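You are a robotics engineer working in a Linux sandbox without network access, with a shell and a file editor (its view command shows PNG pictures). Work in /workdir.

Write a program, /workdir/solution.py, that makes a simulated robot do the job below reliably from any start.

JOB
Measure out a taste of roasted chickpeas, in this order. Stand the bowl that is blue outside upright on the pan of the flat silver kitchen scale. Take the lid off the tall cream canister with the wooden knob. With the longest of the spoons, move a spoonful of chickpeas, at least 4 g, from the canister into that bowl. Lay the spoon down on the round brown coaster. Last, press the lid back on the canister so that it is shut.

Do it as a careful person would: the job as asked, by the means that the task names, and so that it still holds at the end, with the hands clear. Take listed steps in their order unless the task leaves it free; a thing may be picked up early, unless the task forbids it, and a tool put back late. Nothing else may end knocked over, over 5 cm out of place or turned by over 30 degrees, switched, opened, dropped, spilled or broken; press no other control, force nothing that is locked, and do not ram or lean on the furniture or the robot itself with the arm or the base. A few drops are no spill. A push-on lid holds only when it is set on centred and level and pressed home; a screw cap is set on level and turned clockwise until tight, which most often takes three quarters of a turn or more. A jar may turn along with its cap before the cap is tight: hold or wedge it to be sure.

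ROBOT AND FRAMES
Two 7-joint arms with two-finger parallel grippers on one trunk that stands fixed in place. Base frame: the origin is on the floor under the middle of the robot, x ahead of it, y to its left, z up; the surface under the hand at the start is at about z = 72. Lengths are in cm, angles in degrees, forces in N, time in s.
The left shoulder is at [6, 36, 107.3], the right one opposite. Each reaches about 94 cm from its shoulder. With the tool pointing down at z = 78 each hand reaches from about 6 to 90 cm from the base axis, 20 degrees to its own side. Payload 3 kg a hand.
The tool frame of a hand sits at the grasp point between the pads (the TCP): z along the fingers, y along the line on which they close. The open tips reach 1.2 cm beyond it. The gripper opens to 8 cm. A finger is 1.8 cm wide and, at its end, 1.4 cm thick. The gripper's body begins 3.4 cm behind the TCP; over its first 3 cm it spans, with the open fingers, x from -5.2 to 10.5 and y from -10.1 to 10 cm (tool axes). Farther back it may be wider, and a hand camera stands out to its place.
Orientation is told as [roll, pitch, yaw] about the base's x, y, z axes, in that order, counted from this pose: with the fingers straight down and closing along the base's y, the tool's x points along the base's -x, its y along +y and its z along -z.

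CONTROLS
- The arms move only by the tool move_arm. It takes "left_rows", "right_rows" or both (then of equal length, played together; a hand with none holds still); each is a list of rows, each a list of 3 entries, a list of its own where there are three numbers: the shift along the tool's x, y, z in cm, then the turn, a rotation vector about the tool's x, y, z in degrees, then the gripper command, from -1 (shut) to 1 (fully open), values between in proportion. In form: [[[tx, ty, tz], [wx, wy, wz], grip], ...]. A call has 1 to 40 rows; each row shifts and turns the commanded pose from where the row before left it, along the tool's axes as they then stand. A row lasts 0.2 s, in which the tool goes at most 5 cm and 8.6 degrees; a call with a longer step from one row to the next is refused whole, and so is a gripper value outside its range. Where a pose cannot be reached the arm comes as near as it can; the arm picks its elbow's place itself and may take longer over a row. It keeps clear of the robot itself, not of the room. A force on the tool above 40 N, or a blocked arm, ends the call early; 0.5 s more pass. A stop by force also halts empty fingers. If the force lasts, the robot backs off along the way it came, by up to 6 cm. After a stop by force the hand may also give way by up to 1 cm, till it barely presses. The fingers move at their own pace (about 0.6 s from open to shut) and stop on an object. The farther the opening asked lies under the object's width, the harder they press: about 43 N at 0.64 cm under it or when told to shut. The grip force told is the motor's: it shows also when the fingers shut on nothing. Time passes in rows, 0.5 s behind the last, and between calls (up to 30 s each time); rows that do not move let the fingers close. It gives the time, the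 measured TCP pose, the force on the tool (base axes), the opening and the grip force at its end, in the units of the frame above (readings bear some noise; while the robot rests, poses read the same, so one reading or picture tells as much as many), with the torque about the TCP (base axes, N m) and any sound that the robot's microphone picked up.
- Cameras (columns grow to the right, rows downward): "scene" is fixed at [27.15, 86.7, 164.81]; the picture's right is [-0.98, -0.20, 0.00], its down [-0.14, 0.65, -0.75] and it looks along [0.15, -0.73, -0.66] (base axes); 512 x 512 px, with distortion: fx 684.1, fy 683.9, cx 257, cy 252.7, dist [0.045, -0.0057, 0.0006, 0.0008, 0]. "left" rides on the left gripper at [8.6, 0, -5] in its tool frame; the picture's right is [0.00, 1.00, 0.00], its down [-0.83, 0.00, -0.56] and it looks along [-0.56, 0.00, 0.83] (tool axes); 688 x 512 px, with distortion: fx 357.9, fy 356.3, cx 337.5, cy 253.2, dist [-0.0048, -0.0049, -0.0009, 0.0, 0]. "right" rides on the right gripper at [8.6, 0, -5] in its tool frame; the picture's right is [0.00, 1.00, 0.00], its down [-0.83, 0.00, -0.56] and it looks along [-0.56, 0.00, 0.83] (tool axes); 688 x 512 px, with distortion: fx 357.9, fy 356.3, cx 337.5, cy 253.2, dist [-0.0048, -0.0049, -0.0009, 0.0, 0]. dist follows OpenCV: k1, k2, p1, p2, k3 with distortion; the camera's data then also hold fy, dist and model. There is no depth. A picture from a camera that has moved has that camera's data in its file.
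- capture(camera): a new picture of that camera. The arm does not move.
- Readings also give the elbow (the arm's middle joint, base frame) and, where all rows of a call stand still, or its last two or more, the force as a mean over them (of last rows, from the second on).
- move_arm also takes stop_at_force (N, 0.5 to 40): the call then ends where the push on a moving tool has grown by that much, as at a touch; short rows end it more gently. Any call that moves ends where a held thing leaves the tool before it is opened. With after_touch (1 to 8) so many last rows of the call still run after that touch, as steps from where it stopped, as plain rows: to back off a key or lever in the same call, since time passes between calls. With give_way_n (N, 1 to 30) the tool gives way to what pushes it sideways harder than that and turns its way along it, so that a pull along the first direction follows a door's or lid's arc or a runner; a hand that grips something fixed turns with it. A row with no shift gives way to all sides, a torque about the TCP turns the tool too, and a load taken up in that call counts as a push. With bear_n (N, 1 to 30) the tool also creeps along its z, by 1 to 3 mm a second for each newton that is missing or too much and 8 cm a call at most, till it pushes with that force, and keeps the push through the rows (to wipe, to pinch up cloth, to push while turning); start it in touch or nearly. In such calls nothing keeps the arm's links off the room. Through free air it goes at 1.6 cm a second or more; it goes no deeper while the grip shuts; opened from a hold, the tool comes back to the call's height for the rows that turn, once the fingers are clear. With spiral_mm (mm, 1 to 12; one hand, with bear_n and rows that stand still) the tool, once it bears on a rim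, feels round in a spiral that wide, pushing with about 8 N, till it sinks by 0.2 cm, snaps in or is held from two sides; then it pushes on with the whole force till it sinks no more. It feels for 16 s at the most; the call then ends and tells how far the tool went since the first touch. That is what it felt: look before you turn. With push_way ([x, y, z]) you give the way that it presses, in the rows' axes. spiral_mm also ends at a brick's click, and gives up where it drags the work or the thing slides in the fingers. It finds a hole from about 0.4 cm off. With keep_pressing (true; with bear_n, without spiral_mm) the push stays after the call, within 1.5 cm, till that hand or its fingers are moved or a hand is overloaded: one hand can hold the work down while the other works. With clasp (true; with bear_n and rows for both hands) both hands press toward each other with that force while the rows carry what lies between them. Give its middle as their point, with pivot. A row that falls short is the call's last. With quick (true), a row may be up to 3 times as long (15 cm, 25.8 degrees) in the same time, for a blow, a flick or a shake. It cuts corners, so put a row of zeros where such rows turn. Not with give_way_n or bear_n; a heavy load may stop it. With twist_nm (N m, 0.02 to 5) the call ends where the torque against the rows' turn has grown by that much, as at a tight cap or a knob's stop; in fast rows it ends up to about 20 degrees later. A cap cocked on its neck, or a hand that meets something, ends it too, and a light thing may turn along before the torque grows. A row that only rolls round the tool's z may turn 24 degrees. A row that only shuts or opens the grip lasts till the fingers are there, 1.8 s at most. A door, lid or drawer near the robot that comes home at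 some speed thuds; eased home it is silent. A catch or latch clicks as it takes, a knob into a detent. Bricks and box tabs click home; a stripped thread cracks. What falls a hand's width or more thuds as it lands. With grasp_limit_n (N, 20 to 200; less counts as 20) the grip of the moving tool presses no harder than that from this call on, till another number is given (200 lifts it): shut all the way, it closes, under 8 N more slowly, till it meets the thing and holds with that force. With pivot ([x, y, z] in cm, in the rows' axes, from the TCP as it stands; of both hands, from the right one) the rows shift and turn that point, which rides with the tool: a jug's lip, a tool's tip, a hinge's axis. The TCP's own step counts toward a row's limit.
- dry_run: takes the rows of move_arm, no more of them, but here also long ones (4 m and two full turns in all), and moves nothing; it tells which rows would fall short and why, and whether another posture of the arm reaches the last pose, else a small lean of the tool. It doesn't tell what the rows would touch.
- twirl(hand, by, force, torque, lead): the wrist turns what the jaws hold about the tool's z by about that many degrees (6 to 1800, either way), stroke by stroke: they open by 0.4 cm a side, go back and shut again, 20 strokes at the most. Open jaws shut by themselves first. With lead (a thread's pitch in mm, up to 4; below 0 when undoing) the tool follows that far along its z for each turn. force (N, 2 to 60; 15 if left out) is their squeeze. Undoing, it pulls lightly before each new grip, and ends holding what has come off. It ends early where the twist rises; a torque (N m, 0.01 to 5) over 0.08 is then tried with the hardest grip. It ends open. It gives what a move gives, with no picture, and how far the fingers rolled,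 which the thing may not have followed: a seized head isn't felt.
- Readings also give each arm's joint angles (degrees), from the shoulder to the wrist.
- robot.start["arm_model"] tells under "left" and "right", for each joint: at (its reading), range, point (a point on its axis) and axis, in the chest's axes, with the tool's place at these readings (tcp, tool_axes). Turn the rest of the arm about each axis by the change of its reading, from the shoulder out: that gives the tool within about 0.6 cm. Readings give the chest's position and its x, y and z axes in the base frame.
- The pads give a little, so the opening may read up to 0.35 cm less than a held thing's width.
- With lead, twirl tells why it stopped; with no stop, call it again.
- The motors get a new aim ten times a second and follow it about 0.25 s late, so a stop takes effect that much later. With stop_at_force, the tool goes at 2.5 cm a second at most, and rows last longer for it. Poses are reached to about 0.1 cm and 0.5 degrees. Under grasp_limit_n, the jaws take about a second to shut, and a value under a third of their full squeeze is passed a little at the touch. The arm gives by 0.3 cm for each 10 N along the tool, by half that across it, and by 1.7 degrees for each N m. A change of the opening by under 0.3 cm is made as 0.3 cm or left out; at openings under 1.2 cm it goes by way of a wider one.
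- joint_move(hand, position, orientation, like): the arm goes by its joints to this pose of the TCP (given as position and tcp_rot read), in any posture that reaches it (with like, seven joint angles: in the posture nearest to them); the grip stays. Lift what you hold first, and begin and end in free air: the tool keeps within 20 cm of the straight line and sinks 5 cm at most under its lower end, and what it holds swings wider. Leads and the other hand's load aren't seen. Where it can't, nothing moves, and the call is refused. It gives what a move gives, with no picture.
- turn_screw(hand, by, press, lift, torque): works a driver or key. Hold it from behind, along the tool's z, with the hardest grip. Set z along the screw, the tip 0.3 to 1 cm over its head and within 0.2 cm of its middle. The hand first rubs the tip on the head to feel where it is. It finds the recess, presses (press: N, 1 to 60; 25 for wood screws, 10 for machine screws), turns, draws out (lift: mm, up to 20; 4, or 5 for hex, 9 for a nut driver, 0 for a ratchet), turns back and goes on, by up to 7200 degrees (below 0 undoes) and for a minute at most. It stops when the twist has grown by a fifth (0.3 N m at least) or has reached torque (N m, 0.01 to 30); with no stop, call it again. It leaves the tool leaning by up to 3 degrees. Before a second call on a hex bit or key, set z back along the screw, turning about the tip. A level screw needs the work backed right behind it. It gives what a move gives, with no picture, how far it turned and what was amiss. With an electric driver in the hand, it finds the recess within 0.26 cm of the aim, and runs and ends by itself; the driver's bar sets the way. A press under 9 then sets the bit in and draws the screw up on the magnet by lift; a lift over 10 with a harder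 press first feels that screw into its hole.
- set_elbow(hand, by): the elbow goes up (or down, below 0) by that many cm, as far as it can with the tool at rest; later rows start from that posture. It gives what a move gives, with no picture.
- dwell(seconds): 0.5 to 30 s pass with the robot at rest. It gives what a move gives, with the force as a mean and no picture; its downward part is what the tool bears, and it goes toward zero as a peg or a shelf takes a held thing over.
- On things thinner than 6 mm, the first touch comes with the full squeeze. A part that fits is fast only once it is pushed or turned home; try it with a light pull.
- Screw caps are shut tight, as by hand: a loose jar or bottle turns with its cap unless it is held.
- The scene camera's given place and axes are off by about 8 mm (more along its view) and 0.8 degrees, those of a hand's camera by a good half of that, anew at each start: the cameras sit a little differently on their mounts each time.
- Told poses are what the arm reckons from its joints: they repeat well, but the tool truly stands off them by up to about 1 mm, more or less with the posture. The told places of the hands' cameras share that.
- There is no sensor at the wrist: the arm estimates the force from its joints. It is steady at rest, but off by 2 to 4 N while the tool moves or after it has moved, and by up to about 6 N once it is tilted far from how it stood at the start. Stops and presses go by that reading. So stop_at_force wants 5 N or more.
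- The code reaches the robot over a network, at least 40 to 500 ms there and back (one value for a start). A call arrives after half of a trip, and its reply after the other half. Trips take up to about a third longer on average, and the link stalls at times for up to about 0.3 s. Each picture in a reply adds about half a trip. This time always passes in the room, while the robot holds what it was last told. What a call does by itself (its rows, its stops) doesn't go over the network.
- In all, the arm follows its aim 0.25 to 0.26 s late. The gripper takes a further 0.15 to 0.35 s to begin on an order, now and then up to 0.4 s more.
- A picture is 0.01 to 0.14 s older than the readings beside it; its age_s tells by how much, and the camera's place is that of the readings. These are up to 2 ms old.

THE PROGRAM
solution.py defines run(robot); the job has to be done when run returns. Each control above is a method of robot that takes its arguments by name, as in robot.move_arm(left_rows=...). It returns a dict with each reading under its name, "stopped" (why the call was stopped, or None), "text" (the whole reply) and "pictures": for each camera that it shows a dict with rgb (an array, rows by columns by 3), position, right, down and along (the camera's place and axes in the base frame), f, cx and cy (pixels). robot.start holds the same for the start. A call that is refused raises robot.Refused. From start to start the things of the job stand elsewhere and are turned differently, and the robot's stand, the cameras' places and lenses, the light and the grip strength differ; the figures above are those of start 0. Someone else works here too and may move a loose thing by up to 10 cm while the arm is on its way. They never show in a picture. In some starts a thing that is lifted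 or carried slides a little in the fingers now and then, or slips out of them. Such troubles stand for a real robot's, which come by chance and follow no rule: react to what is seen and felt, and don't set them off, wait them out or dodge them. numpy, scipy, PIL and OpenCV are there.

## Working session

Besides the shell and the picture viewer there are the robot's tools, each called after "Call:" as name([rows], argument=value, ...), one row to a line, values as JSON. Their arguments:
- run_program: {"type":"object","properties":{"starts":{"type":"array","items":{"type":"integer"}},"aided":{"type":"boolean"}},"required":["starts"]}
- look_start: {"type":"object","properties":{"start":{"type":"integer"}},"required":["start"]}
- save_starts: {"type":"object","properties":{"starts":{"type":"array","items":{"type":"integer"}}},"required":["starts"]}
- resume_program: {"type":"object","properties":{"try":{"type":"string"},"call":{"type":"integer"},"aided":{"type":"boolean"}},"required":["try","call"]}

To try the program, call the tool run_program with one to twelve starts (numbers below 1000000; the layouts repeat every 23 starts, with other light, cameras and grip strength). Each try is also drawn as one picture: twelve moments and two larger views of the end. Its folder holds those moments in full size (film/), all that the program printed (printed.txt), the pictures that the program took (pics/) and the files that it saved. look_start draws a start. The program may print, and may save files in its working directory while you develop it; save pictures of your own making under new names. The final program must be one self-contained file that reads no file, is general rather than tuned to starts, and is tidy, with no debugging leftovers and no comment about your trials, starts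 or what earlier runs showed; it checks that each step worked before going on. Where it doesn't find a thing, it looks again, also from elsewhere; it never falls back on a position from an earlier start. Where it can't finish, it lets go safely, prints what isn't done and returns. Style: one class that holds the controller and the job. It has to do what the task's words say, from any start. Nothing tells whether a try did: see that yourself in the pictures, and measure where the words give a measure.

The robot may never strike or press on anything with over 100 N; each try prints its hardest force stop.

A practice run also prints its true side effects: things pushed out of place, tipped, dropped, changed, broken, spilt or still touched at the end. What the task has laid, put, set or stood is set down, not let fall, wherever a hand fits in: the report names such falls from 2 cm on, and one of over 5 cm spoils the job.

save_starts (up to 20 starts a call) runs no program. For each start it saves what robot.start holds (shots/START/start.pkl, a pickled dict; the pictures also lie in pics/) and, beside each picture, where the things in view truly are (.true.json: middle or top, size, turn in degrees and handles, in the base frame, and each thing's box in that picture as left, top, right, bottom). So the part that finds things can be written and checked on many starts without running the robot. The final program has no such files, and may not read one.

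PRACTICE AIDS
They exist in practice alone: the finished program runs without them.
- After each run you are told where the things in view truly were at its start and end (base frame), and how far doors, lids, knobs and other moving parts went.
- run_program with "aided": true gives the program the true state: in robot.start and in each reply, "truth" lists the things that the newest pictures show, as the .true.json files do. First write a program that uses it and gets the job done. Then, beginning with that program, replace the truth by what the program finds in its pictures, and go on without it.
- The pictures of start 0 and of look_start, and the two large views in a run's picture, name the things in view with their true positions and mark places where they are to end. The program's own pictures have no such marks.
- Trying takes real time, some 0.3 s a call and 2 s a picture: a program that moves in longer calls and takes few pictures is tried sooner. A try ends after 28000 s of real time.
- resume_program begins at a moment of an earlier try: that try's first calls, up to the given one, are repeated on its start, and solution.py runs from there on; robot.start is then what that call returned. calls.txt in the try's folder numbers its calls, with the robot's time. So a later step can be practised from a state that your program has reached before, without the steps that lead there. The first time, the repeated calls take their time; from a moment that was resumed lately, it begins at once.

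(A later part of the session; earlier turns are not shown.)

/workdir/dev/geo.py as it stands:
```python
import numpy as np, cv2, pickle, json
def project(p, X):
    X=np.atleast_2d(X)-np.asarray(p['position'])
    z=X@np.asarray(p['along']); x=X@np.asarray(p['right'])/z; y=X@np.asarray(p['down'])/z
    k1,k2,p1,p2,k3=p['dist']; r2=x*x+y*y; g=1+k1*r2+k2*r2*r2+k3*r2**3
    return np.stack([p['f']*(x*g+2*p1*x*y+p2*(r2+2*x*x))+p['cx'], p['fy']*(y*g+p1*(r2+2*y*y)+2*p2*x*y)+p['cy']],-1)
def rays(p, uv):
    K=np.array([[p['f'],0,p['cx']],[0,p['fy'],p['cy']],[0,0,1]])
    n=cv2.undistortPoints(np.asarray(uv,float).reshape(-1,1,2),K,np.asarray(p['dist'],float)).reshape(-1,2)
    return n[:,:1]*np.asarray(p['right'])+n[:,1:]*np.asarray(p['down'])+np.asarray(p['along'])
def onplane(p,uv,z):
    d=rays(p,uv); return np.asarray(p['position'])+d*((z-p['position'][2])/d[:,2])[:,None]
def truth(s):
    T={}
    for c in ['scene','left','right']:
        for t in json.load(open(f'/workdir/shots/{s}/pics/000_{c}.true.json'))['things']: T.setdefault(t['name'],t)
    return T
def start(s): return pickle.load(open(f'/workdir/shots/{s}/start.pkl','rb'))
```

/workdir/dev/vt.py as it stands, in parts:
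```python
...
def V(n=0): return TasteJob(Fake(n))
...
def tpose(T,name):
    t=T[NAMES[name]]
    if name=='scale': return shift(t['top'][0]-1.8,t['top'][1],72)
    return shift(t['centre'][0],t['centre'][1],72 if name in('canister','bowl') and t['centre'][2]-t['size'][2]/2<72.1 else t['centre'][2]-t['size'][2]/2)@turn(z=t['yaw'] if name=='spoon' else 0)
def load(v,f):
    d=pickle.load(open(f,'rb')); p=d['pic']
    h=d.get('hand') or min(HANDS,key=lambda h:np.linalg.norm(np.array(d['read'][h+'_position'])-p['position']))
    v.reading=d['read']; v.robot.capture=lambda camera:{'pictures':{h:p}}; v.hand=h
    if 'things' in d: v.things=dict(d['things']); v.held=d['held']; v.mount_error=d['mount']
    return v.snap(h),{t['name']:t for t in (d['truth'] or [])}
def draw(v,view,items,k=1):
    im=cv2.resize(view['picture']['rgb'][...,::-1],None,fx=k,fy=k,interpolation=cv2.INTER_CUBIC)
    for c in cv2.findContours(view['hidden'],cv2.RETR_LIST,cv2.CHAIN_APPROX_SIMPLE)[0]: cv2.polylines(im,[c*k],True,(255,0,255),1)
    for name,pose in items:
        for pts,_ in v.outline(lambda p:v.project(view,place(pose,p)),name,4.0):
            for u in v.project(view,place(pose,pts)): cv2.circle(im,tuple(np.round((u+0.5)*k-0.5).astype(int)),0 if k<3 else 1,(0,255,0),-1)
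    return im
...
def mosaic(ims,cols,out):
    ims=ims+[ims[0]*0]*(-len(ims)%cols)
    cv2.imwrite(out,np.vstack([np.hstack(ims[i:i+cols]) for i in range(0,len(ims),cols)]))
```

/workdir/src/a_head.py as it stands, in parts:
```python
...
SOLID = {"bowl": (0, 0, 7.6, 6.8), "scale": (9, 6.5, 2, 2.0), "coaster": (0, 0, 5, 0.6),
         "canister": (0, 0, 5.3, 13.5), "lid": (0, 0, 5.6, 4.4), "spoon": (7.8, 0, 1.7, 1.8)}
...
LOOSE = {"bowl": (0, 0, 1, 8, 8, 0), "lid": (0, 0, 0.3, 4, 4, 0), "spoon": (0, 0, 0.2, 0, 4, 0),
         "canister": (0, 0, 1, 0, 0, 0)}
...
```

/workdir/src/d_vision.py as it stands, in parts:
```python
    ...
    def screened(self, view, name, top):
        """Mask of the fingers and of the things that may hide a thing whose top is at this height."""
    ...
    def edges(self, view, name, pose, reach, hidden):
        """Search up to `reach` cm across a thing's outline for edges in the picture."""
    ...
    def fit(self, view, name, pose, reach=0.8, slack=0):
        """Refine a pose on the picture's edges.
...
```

```bash
cd /workdir; sed -i 's/ F \[/ F[/' runs/009_start*/log.txt; tr -d ',' < runs/009_start2/log.txt | cut -c1-170 | head -125
```

```text
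[0 0s] STEP survey
[1 2s]  mv l 5  [47.95 16.02 112.1] d=0.11/0.2 F[0.2 1.3 -2.1] w 8.0 q [13 -6 9 116 8 87 21] tw=21  
[4 4s]  mv l 6  [65.02 15.91 107.89] d=0.14/0.5 F[0.5 1.6 -0.8] w 8.0 q [12 22 7 86 1 85 18] tw=17  
[7 8s]  mv l 13  [58.03 24.0 109.96] d=0.05/0.4 F[0.8 0.9 0.4] w 8.0 q [5 -3 10 117 -8 68 -71] tw=-71  
[9 8s] bowl[-0.07  0.15] scale[-0.02 -0.09] coaster[0.15 0.18] spoon[-0.11 -0.01] lid[0.09 0.05] canister[0.09 0.05]
[9 8s] STEP stand_bowl
[10 21s]  mv r 14  [31.88 -51.94 115.0] d=0.13/0.2 F[1.6 0.2 0.0] w 8.0 q [-22 -48 -7 148 -5 80 -26] tw=31  
[11 25s]  mv l 14  [52.67 15.82 90.81] d=0.07/0.2 F[0.0 0.4 1.0] w 3.48 q [13 10 13 131 -18 46 39] tw=37  
[12 25s] look p07 bowl True ['0.69/222' '0.69/222'] moved=0.06 err=[-0.06 0.2 0.0] tilt=0/0
[13 26s]  mv l 2  [52.76 15.91 87.79] d=0.06/0.4 F[-1.0 0.0 0.3] w 3.48 q [14 14 12 131 -21 42 42] tw=39  
[14 30s]  mv l 14 {'stop_at_force': 7.0} [52.77 15.79 80.78] d=0.07/0.1 F[-0.5 0.8 0.6] w 3.48 q [15 24 9 130 -26 34 47] tw=43  
[15 30s] look p08 bowl False ['0.00/18' '0.50/116'] moved=0.00 err=[-6.36 0.2 0.0] tilt=0/0
[16 32s]  mv l 4  [52.72 15.83 90.79] d=0.06/0.1 F[0.7 0.5 -0.8] w 3.48 q [13 10 13 131 -18 46 40] tw=37  
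[17 32s] look p09 bowl True ['0.00/15' '0.81/218'] moved=6.24 err=[-0.13 0.18 0.0] tilt=0/0
[18 33s]  mv l 4  [57.22 16.01 90.81] d=0.10/0.3 F[-0.5 0.8 0.3] w 3.48 q [12 15 12 125 -22 44 25] tw=22  
[19 33s] look p10 bowl True ['0.74/238' '0.74/238'] moved=0.08 err=[-0.1 0.26 0.0] tilt=0/0
[20 35s]  mv l 2  [57.13 16.25 87.77] d=0.11/0.2 F[0.0 0.3 0.5] w 3.48 q [12 18 11 126 -24 41 27] tw=23  
[21 38s]  mv l 14 {'stop_at_force': 7.0} [57.15 16.11 80.76] d=0.06/0.2 F[0.1 0.9 0.3] w 3.48 q [14 27 8 124 -30 34 32] tw=27  
[22 38s] look p11 bowl True ['0.58/121' '0.58/121'] moved=0.10 err=[-0.17 0.33 0.0] tilt=0/0
[23 41s]  mv l 9 {'stop_at_force': 7.0} [57.07 16.2 77.79] d=0.04/0.5 F[-0.1 1.1 0.2] w 3.48 q [15 31 7 124 -31 30 34] tw=29  
[24 43s]  mv l 3  [57.06 16.19 77.8] d=0.02/0.2 F[0.4 0.6 0.5] w 0.9 q [15 31 7 123 -31 30 34] tw=29  
[25 43s] grasp p12 bowl True ['0.52/59' '0.64/73'] err=[0.13 -0.07 0.0] tilt=0/1 in_hand [0.33 6.09 7.14] bias [ 0.18 -0.05  0.03] [-0.5 -1.4  0. ]
[26 45s]  mv l 4  [57.05 16.13 81.21] d=0.06/0.1 F[0.1 1.2 -2.8] w 0.9 q [14 27 9 125 -28 34 31] tw=26  
[27 45s] hold p13 bowl ['0.70/86'] [-0.07 -0.56 -0.2 ] [-4.7 -0.2  0.1] err=[-0.27 0.17 0.3] tilt=5/4
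[28 50s]  mv l 23  [48.81 -23.27 80.77] d=0.30/0.4 F[-0.3 1.3 -3.1] w 0.9 q [41 53 21 81 -43 52 7] tw=-3  
[29 50s] hold p14 bowl ['0.57/69'] [ 0.   -0.28 -0.  ] [-1.2 -0.4  0. ] err=[-0.16 0.22 0.33] tilt=1/1
[30 53s]  mv l 12 {'stop_at_force': 6} [49.04 -23.42 79.48] d=1.87/0.2 F[-0.3 0.3 -0.9] w 0.9 q [42 55 20 80 -44 51 8] tw=-2 stopped in row 8 (left hand): the force on th
[31 54s]  mv l 3  [49.05 -23.43 79.39] d=0.09/0.0 F[-0.2 0.5 0.7] w 3.51 q [42 55 20 79 -44 51 8] tw=-2  
[32 57s]  mv l 10  [49.09 -23.37 92.5] d=0.13/0.0 F[0.9 0.0 -0.5] w 3.51 q [40 43 24 81 -38 61 2] tw=-6  
[33 57s] look p15 bowl True ['0.78/251'] moved=0.49 err=[0.17 0.14 -0.08] tilt=1/0
[34 59s]  mv l 7  [34.89 -21.82 92.11] d=0.10/0.1 F[-0.9 0.7 0.0] w 3.51 q [42 40 32 86 -32 78 -22] tw=-33  
[35 59s] look p16 scale True ['0.81/96'] moved=0.34 err=[0.18 0.19 0.0] tilt=0/0
[35 59s] STEP open_canister
[36 63s]  mv l 14  [69.89 -2.7 101.05] d=0.05/0.2 F[0.2 0.6 0.0] w 4.61 q [16 43 24 67 -17 73 -21] tw=-29  
[37 63s] look p17 lid True ['0.81/141'] moved=0.18 err=[-0.01 0.19 0.0] tilt=0/0
[38 64s]  mv l 2  [69.77 -2.66 98.05] d=0.05/0.4 F[-0.1 0.9 0.1] w 4.61 q [16 44 24 70 -18 70 -20] tw=-28  
[39 68s]  mv l 15 {'stop_at_force': 7.0} [69.77 -2.62 91.04] d=0.02/0.4 F[0.1 1.4 -0.5] w 4.61 q [16 48 22 74 -18 62 -20] tw=-29  
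[40 68s] look p18 lid True ['0.66/124' '0.65/123'] moved=0.05 err=[0.01 0.23 0.0] tilt=0/0
[41 71s]  mv l 9 {'stop_at_force': 7.0} [69.83 -2.63 88.02] d=0.07/0.2 F[-0.4 0.6 -0.4] w 4.61 q [16 50 22 74 -19 59 -20] tw=-29  
[42 73s]  mv l 3  [69.82 -2.63 88.04] d=0.02/0.4 F[-0.1 0.6 -0.4] w 1.94 q [16 50 22 74 -19 60 -20] tw=-29  pop
[44 75s]  mv l 3  [69.81 -2.63 88.04] d=0.01/0.0 F[-0.1 0.6 -0.2] w 4.64 q [16 50 22 74 -19 60 -20] tw=-29  snap
[45 76s]  mv l 5  [69.75 -2.56 101.1] d=0.11/0.0 F[1.9 1.1 -0.7] w 4.64 q [16 42 23 68 -16 73 -22] tw=-29  
[46 76s] look p20 lid True ['0.82/138'] moved=0.06 err=[-0.03 0.24 0.1] tilt=0/0
[46 76s] grasp p20 lid False ['0.82/138'] err=[-0.03 0.24 0.1] tilt=0/0 in_hand [0.18 5.24 7.16] bias [ 0.18 -0.05  0.03] [-0.5 -1.4  0. ]
[47 78s]  mv l 2  [69.94 -2.57 100.98] d=0.10/0.2 F[1.3 1.0 -0.2] w 4.64 q [16 43 23 67 -16 73 -22] tw=-29  
[48 78s] look p21 lid True ['0.83/142'] moved=0.03 err=[-0.06 0.24 0.1] tilt=0/0
[49 79s]  mv l 2  [69.86 -2.58 98.09] d=0.05/0.5 F[-0.2 0.4 -0.7] w 4.64 q [16 43 23 71 -16 68 -21] tw=-29  
[50 83s]  mv l 15 {'stop_at_force': 7.0} [69.8 -2.56 91.0] d=0.07/0.2 F[0.7 0.8 -0.3] w 4.64 q [15 48 23 74 -19 62 -20] tw=-29  
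[51 83s] look p22 lid True ['0.71/131' '0.71/131'] moved=0.04 err=[-0.03 0.27 0.1] tilt=0/0
[52 86s]  mv l 9 {'stop_at_force': 7.0} [69.91 -2.5 88.12] d=0.09/0.1 F[0.4 -0.4 -0.7] w 4.64 q [16 50 22 74 -20 60 -19] tw=-29  
[53 88s]  mv l 3  [69.89 -2.48 88.03] d=0.09/0.1 F[0.2 0.2 -0.8] w 1.94 q [16 50 22 74 -20 60 -19] tw=-29  pop
[54 88s] grasp p23 lid True ['0.48/75' '0.59/84'] err=[-0.13 0.17 0.1] tilt=0/0 in_hand [-0.01  0.13  3.93] bias [ 0.    0.   -0.06] [1.  0.1 0. ]
[55 91s]  mv l 11  [69.86 -2.47 91.11] d=0.09/0.1 F[0.3 0.7 -0.8] w 1.94 q [15 48 23 74 -19 62 -20] tw=-29  
[56 91s] hold p24 lid ['0.69/107'] [-0.01 -0.02 -0.04] [ 0.3 -0.   0. ] err=[-0.04 0.27 0.04] tilt=0/0
[57 96s]  mv l 18  [61.64 15.11 77.71] d=0.18/0.1 F[0.1 0.1 -1.4] w 1.94 q [0 38 19 115 -23 31 -24] tw=-40  
[58 96s] hold p25 lid ['0.81/125'] [-0.02 -0.01 -0.01] [-0.1 -0.1  0. ] err=[0.01 0.34 0.03] tilt=0/0
[59 98s]  mv l 12 {'stop_at_force': 6} [61.52 15.14 76.02] d=1.54/0.2 F[0.2 1.1 0.4] w 1.94 q [1 40 18 115 -24 29 -24] tw=-40 stopped in row 8 (left hand): the force on t
[60 100s]  mv l 3  [61.52 15.14 76.02] d=0.00/0.0 F[0.3 1.2 0.6] w 4.64 q [1 40 18 115 -24 29 -24] tw=-40  
[61 102s]  mv l 10  [61.48 15.2 88.96] d=0.09/0.0 F[0.9 1.0 -1.2] w 4.64 q [-4 24 25 118 -15 42 -30] tw=-40  
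[62 102s] look p26 lid True ['0.98/169'] moved=0.04 err=[-0.03 0.24 0.04] tilt=0/0
[62 102s] STEP serve
[63 107s]  mv l 17  [47.88 3.09 86.58] d=0.06/0.5 F[0.4 1.3 -1.4] w 2.64 q [14 18 21 130 24 34 72] tw=65  
[64 107s] look p27 spoon True ['0.74/158' '0.75/159' '0.60/108' '0.18/39'] moved=0.14 err=[-0.22 -0.02 -0.0] tilt=3/0 yaw=0
[65 109s]  mv l 2  [47.68 3.03 83.53] d=0.05/0.4 F[-0.2 0.4 -1.8] w 2.64 q [14 22 21 130 25 30 70] tw=61  
[66 112s]  mv l 14 {'stop_at_force': 7.0} [47.65 2.98 76.53] d=0.11/0.5 F[0.0 0.3 -0.6] w 2.64 q [15 33 21 128 25 22 67] tw=54  
[67 112s] look p28 spoon True ['0.83/227'] moved=0.04 err=[-0.24 -0.02 -0.0] tilt=4/0 yaw=-0
[68 115s]  mv l 10 {'stop_at_force': 5} [47.73 3.08 73.46] d=0.43/0.3 F[-0.5 1.2 0.4] w 2.64 q [15 38 20 126 25 20 66] tw=50 stopped in row 10 (left hand): the force on t
[69 116s]  mv l 1  [47.73 3.09 73.59] d=0.02/0.1 F[0.0 1.0 -0.2] w 2.64 q [15 38 20 126 25 20 66] tw=50  
[70 118s]  mv l 3  [47.73 3.08 73.61] d=0.02/0.5 F[0.5 0.9 -0.9] w 0.96 q [15 38 20 126 24 20 66] tw=51  
[71 118s] grasp p29 spoon True ['0.67/144' '0.85/153'] err=[-0.14 -0.02 -0.0] tilt=4/1 yaw=-1 in_hand [3.72 0.11 3.05] bias [ 0.01 -0.03  0.11] [-1.4 -3.  -0.2]
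[72 120s]  mv l 4  [47.69 3.06 76.61] d=0.04/0.1 F[0.0 1.4 -3.0] w 0.96 q [15 33 20 128 24 23 68] tw=55  
[73 120s] hold p30 spoon ['0.84/158'] [ 0.   -0.02 -0.22] [-2.2  5.7  0.3] err=[-0.34 -0.11 -0.23] tilt=6/1 yaw=0
[74 126s]  mv l 28  [63.49 -8.4 103.25] d=0.26/0.4 F[0.4 0.0 -2.6] w 0.96 q [1 52 51 64 -9 82 -96] tw=-112  
[75 126s] hold p31 spoon ['0.90/170'] [0.11 0.27 0.05] [9.9 2.5 0.8] err=[0.18 0.15 -0.37] tilt=58/49 yaw=-4
[76 126s] look p32 canister False ['0.00/0' '0.19/28'] moved=0.00 err=[-0.13 0.17 0.05] tilt=0/0
[77 129s]  mv l 8  [64.81 1.44 105.81] d=0.07/0.4 F[-0.6 0.7 -0.2] w 0.96 q [-1 25 42 95 -40 63 -95] tw=-105  
[78 129s] look p33 canister True ['0.71/130' '0.71/130' '0.24/28'] moved=0.24 err=[0.1 0.11 0.05] tilt=0/0
[79 132s]  mv l 9  [65.57 -10.23 99.05] d=0.11/0.5 F[-1.4 0.1 -1.8] w 0.96 q [-2 48 48 82 -9 52 -79] tw=-99  
[80 141s]  mv l 40 {'stop_at_force': 10} [65.17 -10.73 87.39] d=0.02/0.1 F[1.0 0.7 -0.3] w 0.96 q [24 50 23 77 -38 56 -58] tw=-68  
[81 144s]  mv l 14 {'stop_at_force': 10} [64.29 -12.22 86.49] d=0.06/0.5 F[0.3 -0.4 1.4] w 0.96 q [39 56 13 66 -50 70 -52] tw=-56  
[82 144s] hold p34 spoon ['0.91/172'] [ 0.44 -0.28 -0.41] [-14.4  -0.   -0.8] err=[0.6 0.86 -0.4] tilt=15/15 yaw=-1
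[83 152s]  mv l 32  [45.37 -27.71 82.24] d=0.15/0.3 F[0.2 0.1 0.6] w 0.96 q [56 64 18 57 -51 78 -67] tw=-72  
[84 152s] hold p35 spoon ['0.58/149'] [ 0.24  0.57 -0.37] [24.7 -3.1  2.1] err=[1.01 0.76 -0.8] tilt=26/16 yaw=6
[85 157s]  mv l 20  [50.67 -23.82 89.15] d=0.03/0.4 F[0.4 -1.5 -2.1] w 0.96 q [5 63 58 87 -21 42 -88] tw=-122  
[86 158s]  mv l 3  [50.7 -23.78 89.12] d=0.06/0.2 F[0.7 -1.0 -2.1] w 0.96 q [5 63 58 87 -21 42 -87] tw=-122  
[87 159s]  mv l 3  [50.73 -23.76 95.19] d=0.08/0.1 F[0.6 -0.1 -2.8] w 0.96 q [3 58 61 87 -19 46 -86] tw=-118  
[88 162s]  mv l 10  [37.68 -15.54 92.17] d=0.10/0.3 F[-1.0 0.6 0.0] w 0.96 q [19 27 46 115 -52 53 -68] tw=-81  
[89 162s] look p36 scale True ['0.85/60'] moved=0.02 err=[0.17 0.2 0.0] tilt=0/0
[89 162s] STEP rest_spoon
[90 167s]  mv l 19  [80.15 13.24 84.24] d=0.29/0.3 F[0.7 1.3 -0.3] w 0.96 q [-12 55 31 88 -65 17 -105] tw=-149  
[91 167s] look p37 coaster True ['0.97/112'] moved=0.15 err=[0.05 0.06 0.0] tilt=0/0
[92 170s]  mv l 11  [79.99 13.31 76.24] d=0.05/0.5 F[-0.9 1.5 0.1] w 0.96 q [-7 64 25 82 -68 12 -102] tw=-127  
[93 170s] hold p38 spoon ['0.75/154'] [ 0.08 -0.31 -0.12] [-10.1   1.3  -2.8] err=[1.26 -0.06 -1.2] tilt=10/18 yaw=-1
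[94 173s]  mv l 8 {'stop_at_force': 6} [79.94 12.99 74.47] d=0.06/0.3 F[-0.3 0.5 -1.2] w 0.96 q [0 64 19 79 -70 21 -96] tw=-119  
[95 175s]  mv l 3  [79.95 12.99 74.54] d=0.07/0.0 F[0.0 0.5 -0.7] w 2.55 q [0 64 19 79 -70 21 -96] tw=-119  
[96 177s]  mv l 10  [79.92 13.03 87.54] d=0.05/0.0 F[-0.3 0.7 -0.1] w 2.55 q [-5 48 27 89 -61 27 -105] tw=-123  
[97 177s] look p39 spoon True ['0.54/99' '0.61/117' '0.34/64' '0.10/21' '0.53/98' '0.38/71' '0.10/19'] moved=0.94 err=[0.33 0.15 0.1] tilt=0/2 yaw=-0
[97 177s] STEP shut_canister
[98 181s]  mv l 7  [61.57 15.15 89.09] d=0.10/0.1 F[1.1 -0.2 -1.0] w 4.55 q [-23 30 46 116 -30 46 -109] tw=-130  
[99 181s] look p40 lid True ['0.91/166'] moved=0.14 err=[0.08 0.15 0.04] tilt=0/0
[100 182s]  mv l 2  [61.65 15.03 86.0] d=0.04/0.1 F[1.3 -0.1 -0.8] w 4.55 q [-21 34 43 116 -34 43 -108] tw=-129  
[101 186s]  mv l 15 {'stop_at_force': 7.0} [61.73 14.94 78.87] d=0.16/0.3 F[-0.3 -0.5 -0.5] w 4.55 q [-16 42 36 114 -40 37 -104] tw=-130  
[102 186s] look p41 lid True ['0.81/159'] moved=0.06 err=[0.14 0.14 0.04] tilt=0/0
[103 189s]  mv l 9 {'stop_at_force': 7.0} [61.77 15.09 76.06] d=0.10/0.3 F[-0.4 1.7 -1.1] w 4.55 q [-13 45 33 112 -43 35 -102] tw=-129  
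[104 190s]  mv l 3  [61.77 15.08 76.02] d=0.04/0.1 F[-0.5 1.7 -1.2] w 1.94 q [-13 45 33 112 -43 35 -102] tw=-129  
[105 190s] grasp p42 lid True ['0.64/107' '0.76/122'] err=[0.14 0.04 0.04] tilt=0/0 in_hand [-0.08  0.02  3.98] bias [ 0.   -0.01 -0.09] [-0.  -0.9 -0. ]
[106 192s]  mv l 3  [61.72 15.1 78.08] d=0.08/0.1 F[-0.3 0.6 -2.8] w 1.94 q [-15 43 35 114 -41 37 -103] tw=-129  
[107 196s]  mv l 16  [70.21 -2.52 92.64] d=0.09/0.1 F[1.3 0.7 -1.4] w 1.94 q [5 53 41 71 -35 68 -118] tw=-134  
[108 196s] hold p43 lid ['0.76/118'] [ 0.05 -0.    0.  ] [-0.5 -0.   0. ] err=[0.1 0.07 0.06] tilt=0/0
[109 196s] look p44 canister False ['0.54/57' '0.45/53'] moved=0.00 err=[0.1 0.11 0.05] tilt=0/0
[110 198s]  mv l 6  [66.26 2.64 105.89] d=0.05/0.3 F[-0.1 0.7 -1.1] w 1.94 q [-8 25 46 98 -40 56 -111] tw=-123  
[111 198s] look p45 canister True ['0.72/39' '0.72/39' '0.30/31'] moved=0.08 err=[0.14 0.05 0.05] tilt=0/0
[112 201s]  mv l 7  [70.15 -2.59 91.02] d=0.08/0.1 F[0.7 -0.2 -0.8] w 1.94 q [5 54 41 71 -36 67 -118] tw=-133  
[113 204s]  mv l 14 {'stop_at_force': 8} [70.3 -2.77 88.08] d=0.54/0.1 F[0.6 0.5 -0.6] w 1.94 q [6 57 40 71 -37 65 -117] tw=-133 stopped in row 14 (left hand): the force 
[114 207s]  mv l 8 {'bear_n': 28} [70.37 -2.76 88.12] d=0.08/0.4 F[-6.1 4.7 27.6] w 1.94 q [6 57 39 71 -37 65 -117] tw=-133  snap
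[115 209s]  mv l 3  [70.46 -2.76 88.07] d=0.10/0.1 F[0.2 1.1 -0.5] w 4.64 q [6 57 39 71 -37 65 -117] tw=-133  
[116 212s]  mv l 10  [70.33 -2.67 99.42] d=1.66/0.4 F[0.3 0.3 -0.2] w 4.64 q [6 50 42 66 -32 76 -120] tw=-134  
[116 212s] Traceback (most recent call last):
  File "solution.py" line 1008 in run
    try: job.run()
         ~~~~~~~^^
  File "solution.py" line 946 in run
    self.do(step)
    ~~~~~~~^^^^^^
  File "solution.py" line 1001 in do
```

```bash
cd /workdir; tr -d ',' < runs/009_start0/log.txt | cut -c1-170 | sed -n 4,16p; grep -E "look|grasp|hold|STEP" runs/009_start17/log.txt | tr -d , | cut -c1-150 | head -20;  tail -30 runs/009_start17/log.txt | tr -d , | cut -c1-170 | head -8
```

```text
[7 9s]  mv l 13  [58.03 24.06 109.9] d=0.12/0.5 F[1.1 -1.1 0.6] w 8.01 q [5 -3 10 117 -8 67 -71] tw=-71  
[9 9s] bowl[-0.05  0.04] scale[-0.13  0.06] coaster[-0.08 -0.01] spoon[-0.05  0.05] lid[-0.07  0.13] canister[-0.07  0.13]
[9 9s] STEP stand_bowl
[10 22s]  mv l 14  [32.02 52.0 115.0] d=0.02/0.4 F[-0.3 -1.7 0.8] w 8.01 q [-23 -47 -7 148 -5 80 -26] tw=-32  
[11 26s]  mv r 19  [38.97 24.06 90.85] d=0.08/0.1 F[0.2 0.5 -1.5] w 3.56 q [41 43 29 83 -29 70 -117] tw=128  
[12 26s] look p07 bowl True ['0.69/220' '0.69/220'] moved=0.23 err=[-0.19 -0.14 0.0] tilt=0/0
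[13 28s]  mv r 2  [38.85 23.88 87.77] d=0.05/0.0 F[-0.3 -0.1 0.5] w 3.56 q [41 45 29 84 -30 67 -116] tw=127  
[14 32s]  mv r 14 {'stop_at_force': 7.0} [38.95 23.79 80.8] d=0.10/0.0 F[0.6 -0.6 0.4] w 3.56 q [43 52 26 84 -33 62 -114] tw=126  
[15 32s] look p08 bowl False ['0.42/84' '0.42/84'] moved=0.00 err=[-0.19 -0.14 0.0] tilt=0/0
[16 34s]  mv r 4  [38.94 23.81 90.81] d=0.02/0.1 F[0.5 0.2 -0.6] w 3.56 q [41 43 30 84 -29 70 -117] tw=128  
[17 34s] look p09 bowl True ['0.75/241'] moved=0.03 err=[-0.17 -0.12 0.0] tilt=0/0
[18 35s]  mv r 2  [38.91 23.84 90.8] d=0.05/0.1 F[0.7 0.5 -0.1] w 3.56 q [41 43 30 84 -29 70 -117] tw=128  
[19 35s] look p10 bowl True ['0.74/238' '0.74/238'] moved=0.01 err=[-0.17 -0.11 0.0] tilt=0/0
[0 0s] STEP survey
[9 10s] STEP stand_bowl
[12 26s] look p07 bowl False ['0.40/128' '0.40/128'] moved=0.00 err=[-0.05 -0.05 0.0] tilt=0/0
[14 29s] look p08 bowl True ['0.84/250'] moved=0.05 err=[-0.03 -0.0 0.0] tilt=0/0
[17 36s] look p09 bowl True ['0.56/109' '0.57/110'] moved=0.09 err=[0.07 0.01 0.0] tilt=0/0
[20 40s] grasp p10 bowl True ['0.82/80' '0.82/80'] err=[0.07 -0.09 0.0] tilt=0/0 in_hand [ 0.22 -5.69  7.02] bias [-0.05  0.01  0.01] [0.1 0.3 0. ]
[22 42s] hold p11 bowl ['0.85/93'] [ 0.39  0.   -0.6 ] [ 0.  -4.9  0. ] err=[0.11 0.04 -0.06] tilt=5/5
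[24 48s] hold p12 bowl ['0.00/16'] [ 0. -0.  0.] [ 0.  0. -0.] err=[-0.08 -0.12 0.73] tilt=0/1
[28 56s] look p13 bowl True ['0.78/248'] moved=0.16 err=[0.04 -0.13 -0.19] tilt=0/0
[30 60s] look p14 scale False ['0.48/61' '0.48/61' '0.22/35' '0.22/31'] moved=0.00 err=[-0.03 -0.08 0.0] tilt=0/0
[32 66s] look p15 scale True ['0.57/71' '0.57/71' '0.24/32' '0.35/33'] moved=0.16 err=[-0.11 0.06 0.0] tilt=0/0
[32 66s] STEP open_canister
[35 79s] look p16 lid True ['0.77/130'] moved=0.16 err=[-0.11 0.05 0.0] tilt=0/0
[38 84s] look p17 lid False ['0.35/64' '0.35/64'] moved=0.00 err=[-0.11 0.05 0.0] tilt=0/0
[40 86s] look p18 lid True ['0.77/130'] moved=0.03 err=[-0.09 0.04 0.0] tilt=0/0
[42 88s] look p19 lid True ['0.77/130'] moved=0.02 err=[-0.07 0.06 0.0] tilt=0/0
[45 93s] look p20 lid False ['0.35/65' '0.35/65'] moved=0.00 err=[-0.07 0.06 0.0] tilt=0/0
[47 95s] look p21 lid True ['0.78/133'] moved=0.02 err=[-0.1 0.07 0.0] tilt=0/0
[49 97s] look p22 lid True ['0.80/136'] moved=0.02 err=[-0.11 0.06 0.0] tilt=0/0
[52 102s] look p23 lid False ['0.36/67' '0.36/67'] moved=0.00 err=[-0.11 0.06 0.0] tilt=0/0
[59 112s] look p26 lid False ['0.35/64' '0.35/64'] moved=0.00 err=[-0.1 0.06 0.0] tilt=0/0
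[60 114s]  mv r 4  [73.71 -5.66 101.14] d=0.04/0.0 F[-0.5 2.3 -1.6] w 4.59 q [14 40 16 69 -11 72 -31] tw=36  
[61 114s] look p27 lid True ['0.77/130'] moved=0.03 err=[-0.09 0.03 0.0] tilt=0/0
[62 115s]  mv r 2  [73.7 -5.73 101.03] d=0.06/0.3 F[0.1 3.9 -1.6] w 4.59 q [13 40 16 70 -11 71 -31] tw=36  
[63 115s] look p28 lid True ['0.75/126' '0.75/127' '0.00/19' '0.00/18'] moved=0.05 err=[-0.09 0.08 0.0] tilt=0/0
[64 117s]  mv r 2  [73.76 -5.62 97.99] d=0.08/0.2 F[-0.6 -0.5 -1.1] w 4.59 q [12 42 18 72 -12 68 -30] tw=36  
[65 121s]  mv r 14 {'stop_at_force': 7.0} [73.72 -5.6 91.03] d=0.03/0.2 F[-1.2 0.9 -0.5] w 4.59 q [12 46 16 75 -14 60 -29] tw=36  
[66 121s] look p29 lid False ['0.35/64' '0.35/65'] moved=0.00 err=[-0.09 0.08 0.0] tilt=0/0
```

```bash
cd /workdir; grep -B9 Traceback runs/009_start5/log.txt | tr -d , | cut -c1-175; grep -E "grasp|hold|False|pop|snap" runs/009_start5/log.txt | tr -d , | cut -c1-135; cat > dev/ov.py <<'E'
# ov.py out cols size run:pic:name[:t] ...   overlay at believed pose, or true pose with :t ; red = edges found
from vt import *
ims=[]
for a in sys.argv[4:]:
    r,p,n,*t=a.split(':'); v=V(); view,T=load(v,glob.glob(f'/workdir/runs/{r.replace("_","_start")}/p{int(p):02d}.pkl')[0])
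    pose=v.things[n]
    if t and t[0]=='t': pose=tpose(T,n)
    if t and t[0]=='f': pose=v.fit(view,n,pose,slack=LOOSE.get(n,0) if len(t)>1 else 0)[0]
    im=draw(v,view,[(n,pose)]); e=v.edges(view,n,pose,0.3,v.screened(view,n,pose[2,3]+SOLID[n][3]))
    for q in e: cv2.circle(im,tuple(np.round(q[5:7]).astype(int)),1,(0,0,255) if q[7] else (255,200,0),-1)
    cv2.putText(im,a,(5,15),0,0.5,(0,255,255)); k=float(sys.argv[3]); ims.append(cv2.resize(im,None,fx=k,fy=k,interpolation=cv2.INTER_AREA))
mosaic(ims,int(sys.argv[2]),sys.argv[1])
E
cd dev; python3 ov.py m0.png 3 0.75 009_17:7:bowl 009_0:8:bowl 009_2:12:bowl:f 009_17:17:lid 009_2:23:lid:f 009_2:44:canister 009_2:32:canister 009_2:39:spoon:f 009_17:14:scale
```

```text
[91 172s] hold p36 lid ['0.46/99'] [-0.01  0.05  0.04] [0.6 0.1 0. ] err=[0.22 -0.03 0.02] tilt=1/0
[92 172s] look p37 canister False ['0.50/63'] moved=0.00 err=[0.01 -0.15 0.05] tilt=0/0
[93 176s]  mv r 18  [65.47 9.38 105.89] d=0.08/0.3 F[-0.6 0.8 -1.9] w 1.92 q [9 35 41 83 -42 60 -119] tw=132  
[94 176s] look p38 canister True ['0.67/60' '0.11/18' '0.68/61'] moved=0.18 err=[0.19 -0.17 0.05] tilt=0/0
[95 181s]  mv r 18  [67.93 3.52 91.03] d=0.13/0.6 F[-1.0 1.7 0.2] w 1.92 q [16 46 23 77 -19 61 -18] tw=28  
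[96 184s]  mv r 14 {'stop_at_force': 8} [67.88 3.34 88.09] d=0.56/0.3 F[0.6 1.3 2.1] w 1.92 q [15 48 24 78 -21 58 -17] tw=27 stopped in row 14 (right hand): the force on the t
[97 186s]  mv r 8 {'bear_n': 28} [68.0 3.38 88.08] d=0.13/0.4 F[-6.0 -3.7 26.9] w 1.92 q [15 48 24 78 -21 58 -17] tw=27  
[98 189s]  mv r 3  [68.05 3.39 88.19] d=0.12/0.1 F[-0.3 0.5 1.8] w 4.62 q [15 48 24 78 -21 58 -17] tw=27  
[99 191s]  mv r 10  [67.92 3.36 99.48] d=1.72/0.5 F[-0.5 1.9 -0.1] w 4.62 q [15 41 25 74 -18 70 -19] tw=27  
[99 191s] Traceback (most recent call last):
[18 32s] grasp p09 bowl True ['0.53/47' '0.88/72'] err=[-0.03 -0.01 0.0] tilt=0/0 in_hand [-0.08 -5.62  7.07] bias [-0.06 -0.05 -0.1 ] 
[20 34s] hold p10 bowl ['0.78/54'] [0.45 0.02 0.32] [-2.4 -0.4  0. ] err=[0.43 0.05 0.79] tilt=2/3
[22 39s] hold p11 bowl ['0.55/58'] [-0.1  -0.12 -0.98] [ 0.4 -3.6 -0. ] err=[-0.11 -0.19 -0.21] tilt=4/3
[35 62s]  mv l 3  [67.88 3.39 88.03] d=0.07/0.0 F[0.7 -1.3 -1.2] w 1.94 q [18 40 12 91 -10 51 -72] tw=-77  pop
[36 62s] grasp p16 lid True ['0.61/87' '0.62/92'] err=[-0.01 -0.14 0.0] tilt=0/0 in_hand [-0.04  0.09  3.93] bias [-0.01 -0.02  0.  ] [
[38 65s] hold p17 lid ['0.82/118'] [-0.01  0.01  0.02] [-1.2  0.3  0. ] err=[0.06 -0.12 0.04] tilt=1/0
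[40 72s] hold p18 lid ['0.84/124'] [ 0.03  0.02 -0.01] [0.1 0.1 0. ] err=[0.1 -0.11 -0.01] tilt=0/1
[53 91s] grasp p22 spoon True ['0.75/138' '0.82/152'] err=[0.03 -0.04 0.0] tilt=4/1 yaw=-1 in_hand [3.63 0.07 3.04] bias [ 0.01 -0.03  
[55 93s] hold p23 spoon ['0.83/151'] [-0.01 -0.01 -0.09] [-0.6 -0.7  0. ] err=[0.21 -0.13 -0.11] tilt=1/1 yaw=1
[57 97s] hold p24 spoon ['0.60/160'] [ 0.42  0.18 -0.25] [ 6.6 -0.3  0.9] err=[0.07 -0.01 -0.59] tilt=55/56 yaw=-1
[58 97s] look p25 canister False ['0.00/0' '0.17/36'] moved=0.00 err=[-0.01 -0.14 0.05] tilt=0/0
[64 114s] hold p27 spoon ['0.68/156'] [-0.34 -0.21 -0.11] [-5.7 -3.8 -0.7] err=[0.21 0.06 -0.44] tilt=11/8 yaw=1
[66 122s] hold p28 spoon ['0.65/155'] [-0.01 -0.01 -0.01] [-1.2  0.1 -0.4] err=[0.2 -0.1 -0.49] tilt=6/2 yaw=0
[75 137s] hold p31 spoon ['0.74/153'] [ 0.27  0.07 -0.23] [ 5.8  4.7 -0.4] err=[0.38 0.05 -0.66] tilt=6/3 yaw=1
[88 165s] grasp p35 lid True ['0.48/104' '0.75/121'] err=[0.02 -0.07 0.02] tilt=0/0 in_hand [-0.04 -0.18  3.97] bias [-0.01  0.03 -0.05
[91 172s] hold p36 lid ['0.46/99'] [-0.01  0.05  0.04] [0.6 0.1 0. ] err=[0.22 -0.03 0.02] tilt=1/0
[92 172s] look p37 canister False ['0.50/63'] moved=0.00 err=[0.01 -0.15 0.05] tilt=0/0
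[96 184s]  mv r 14 {'stop_at_force': 8} [67.88 3.34 88.09] d=0.56/0.3 F[0.6 1.3 2.1] w 1.92 q [15 48 24 78 -21 58 -17] tw=27 stopped in
```

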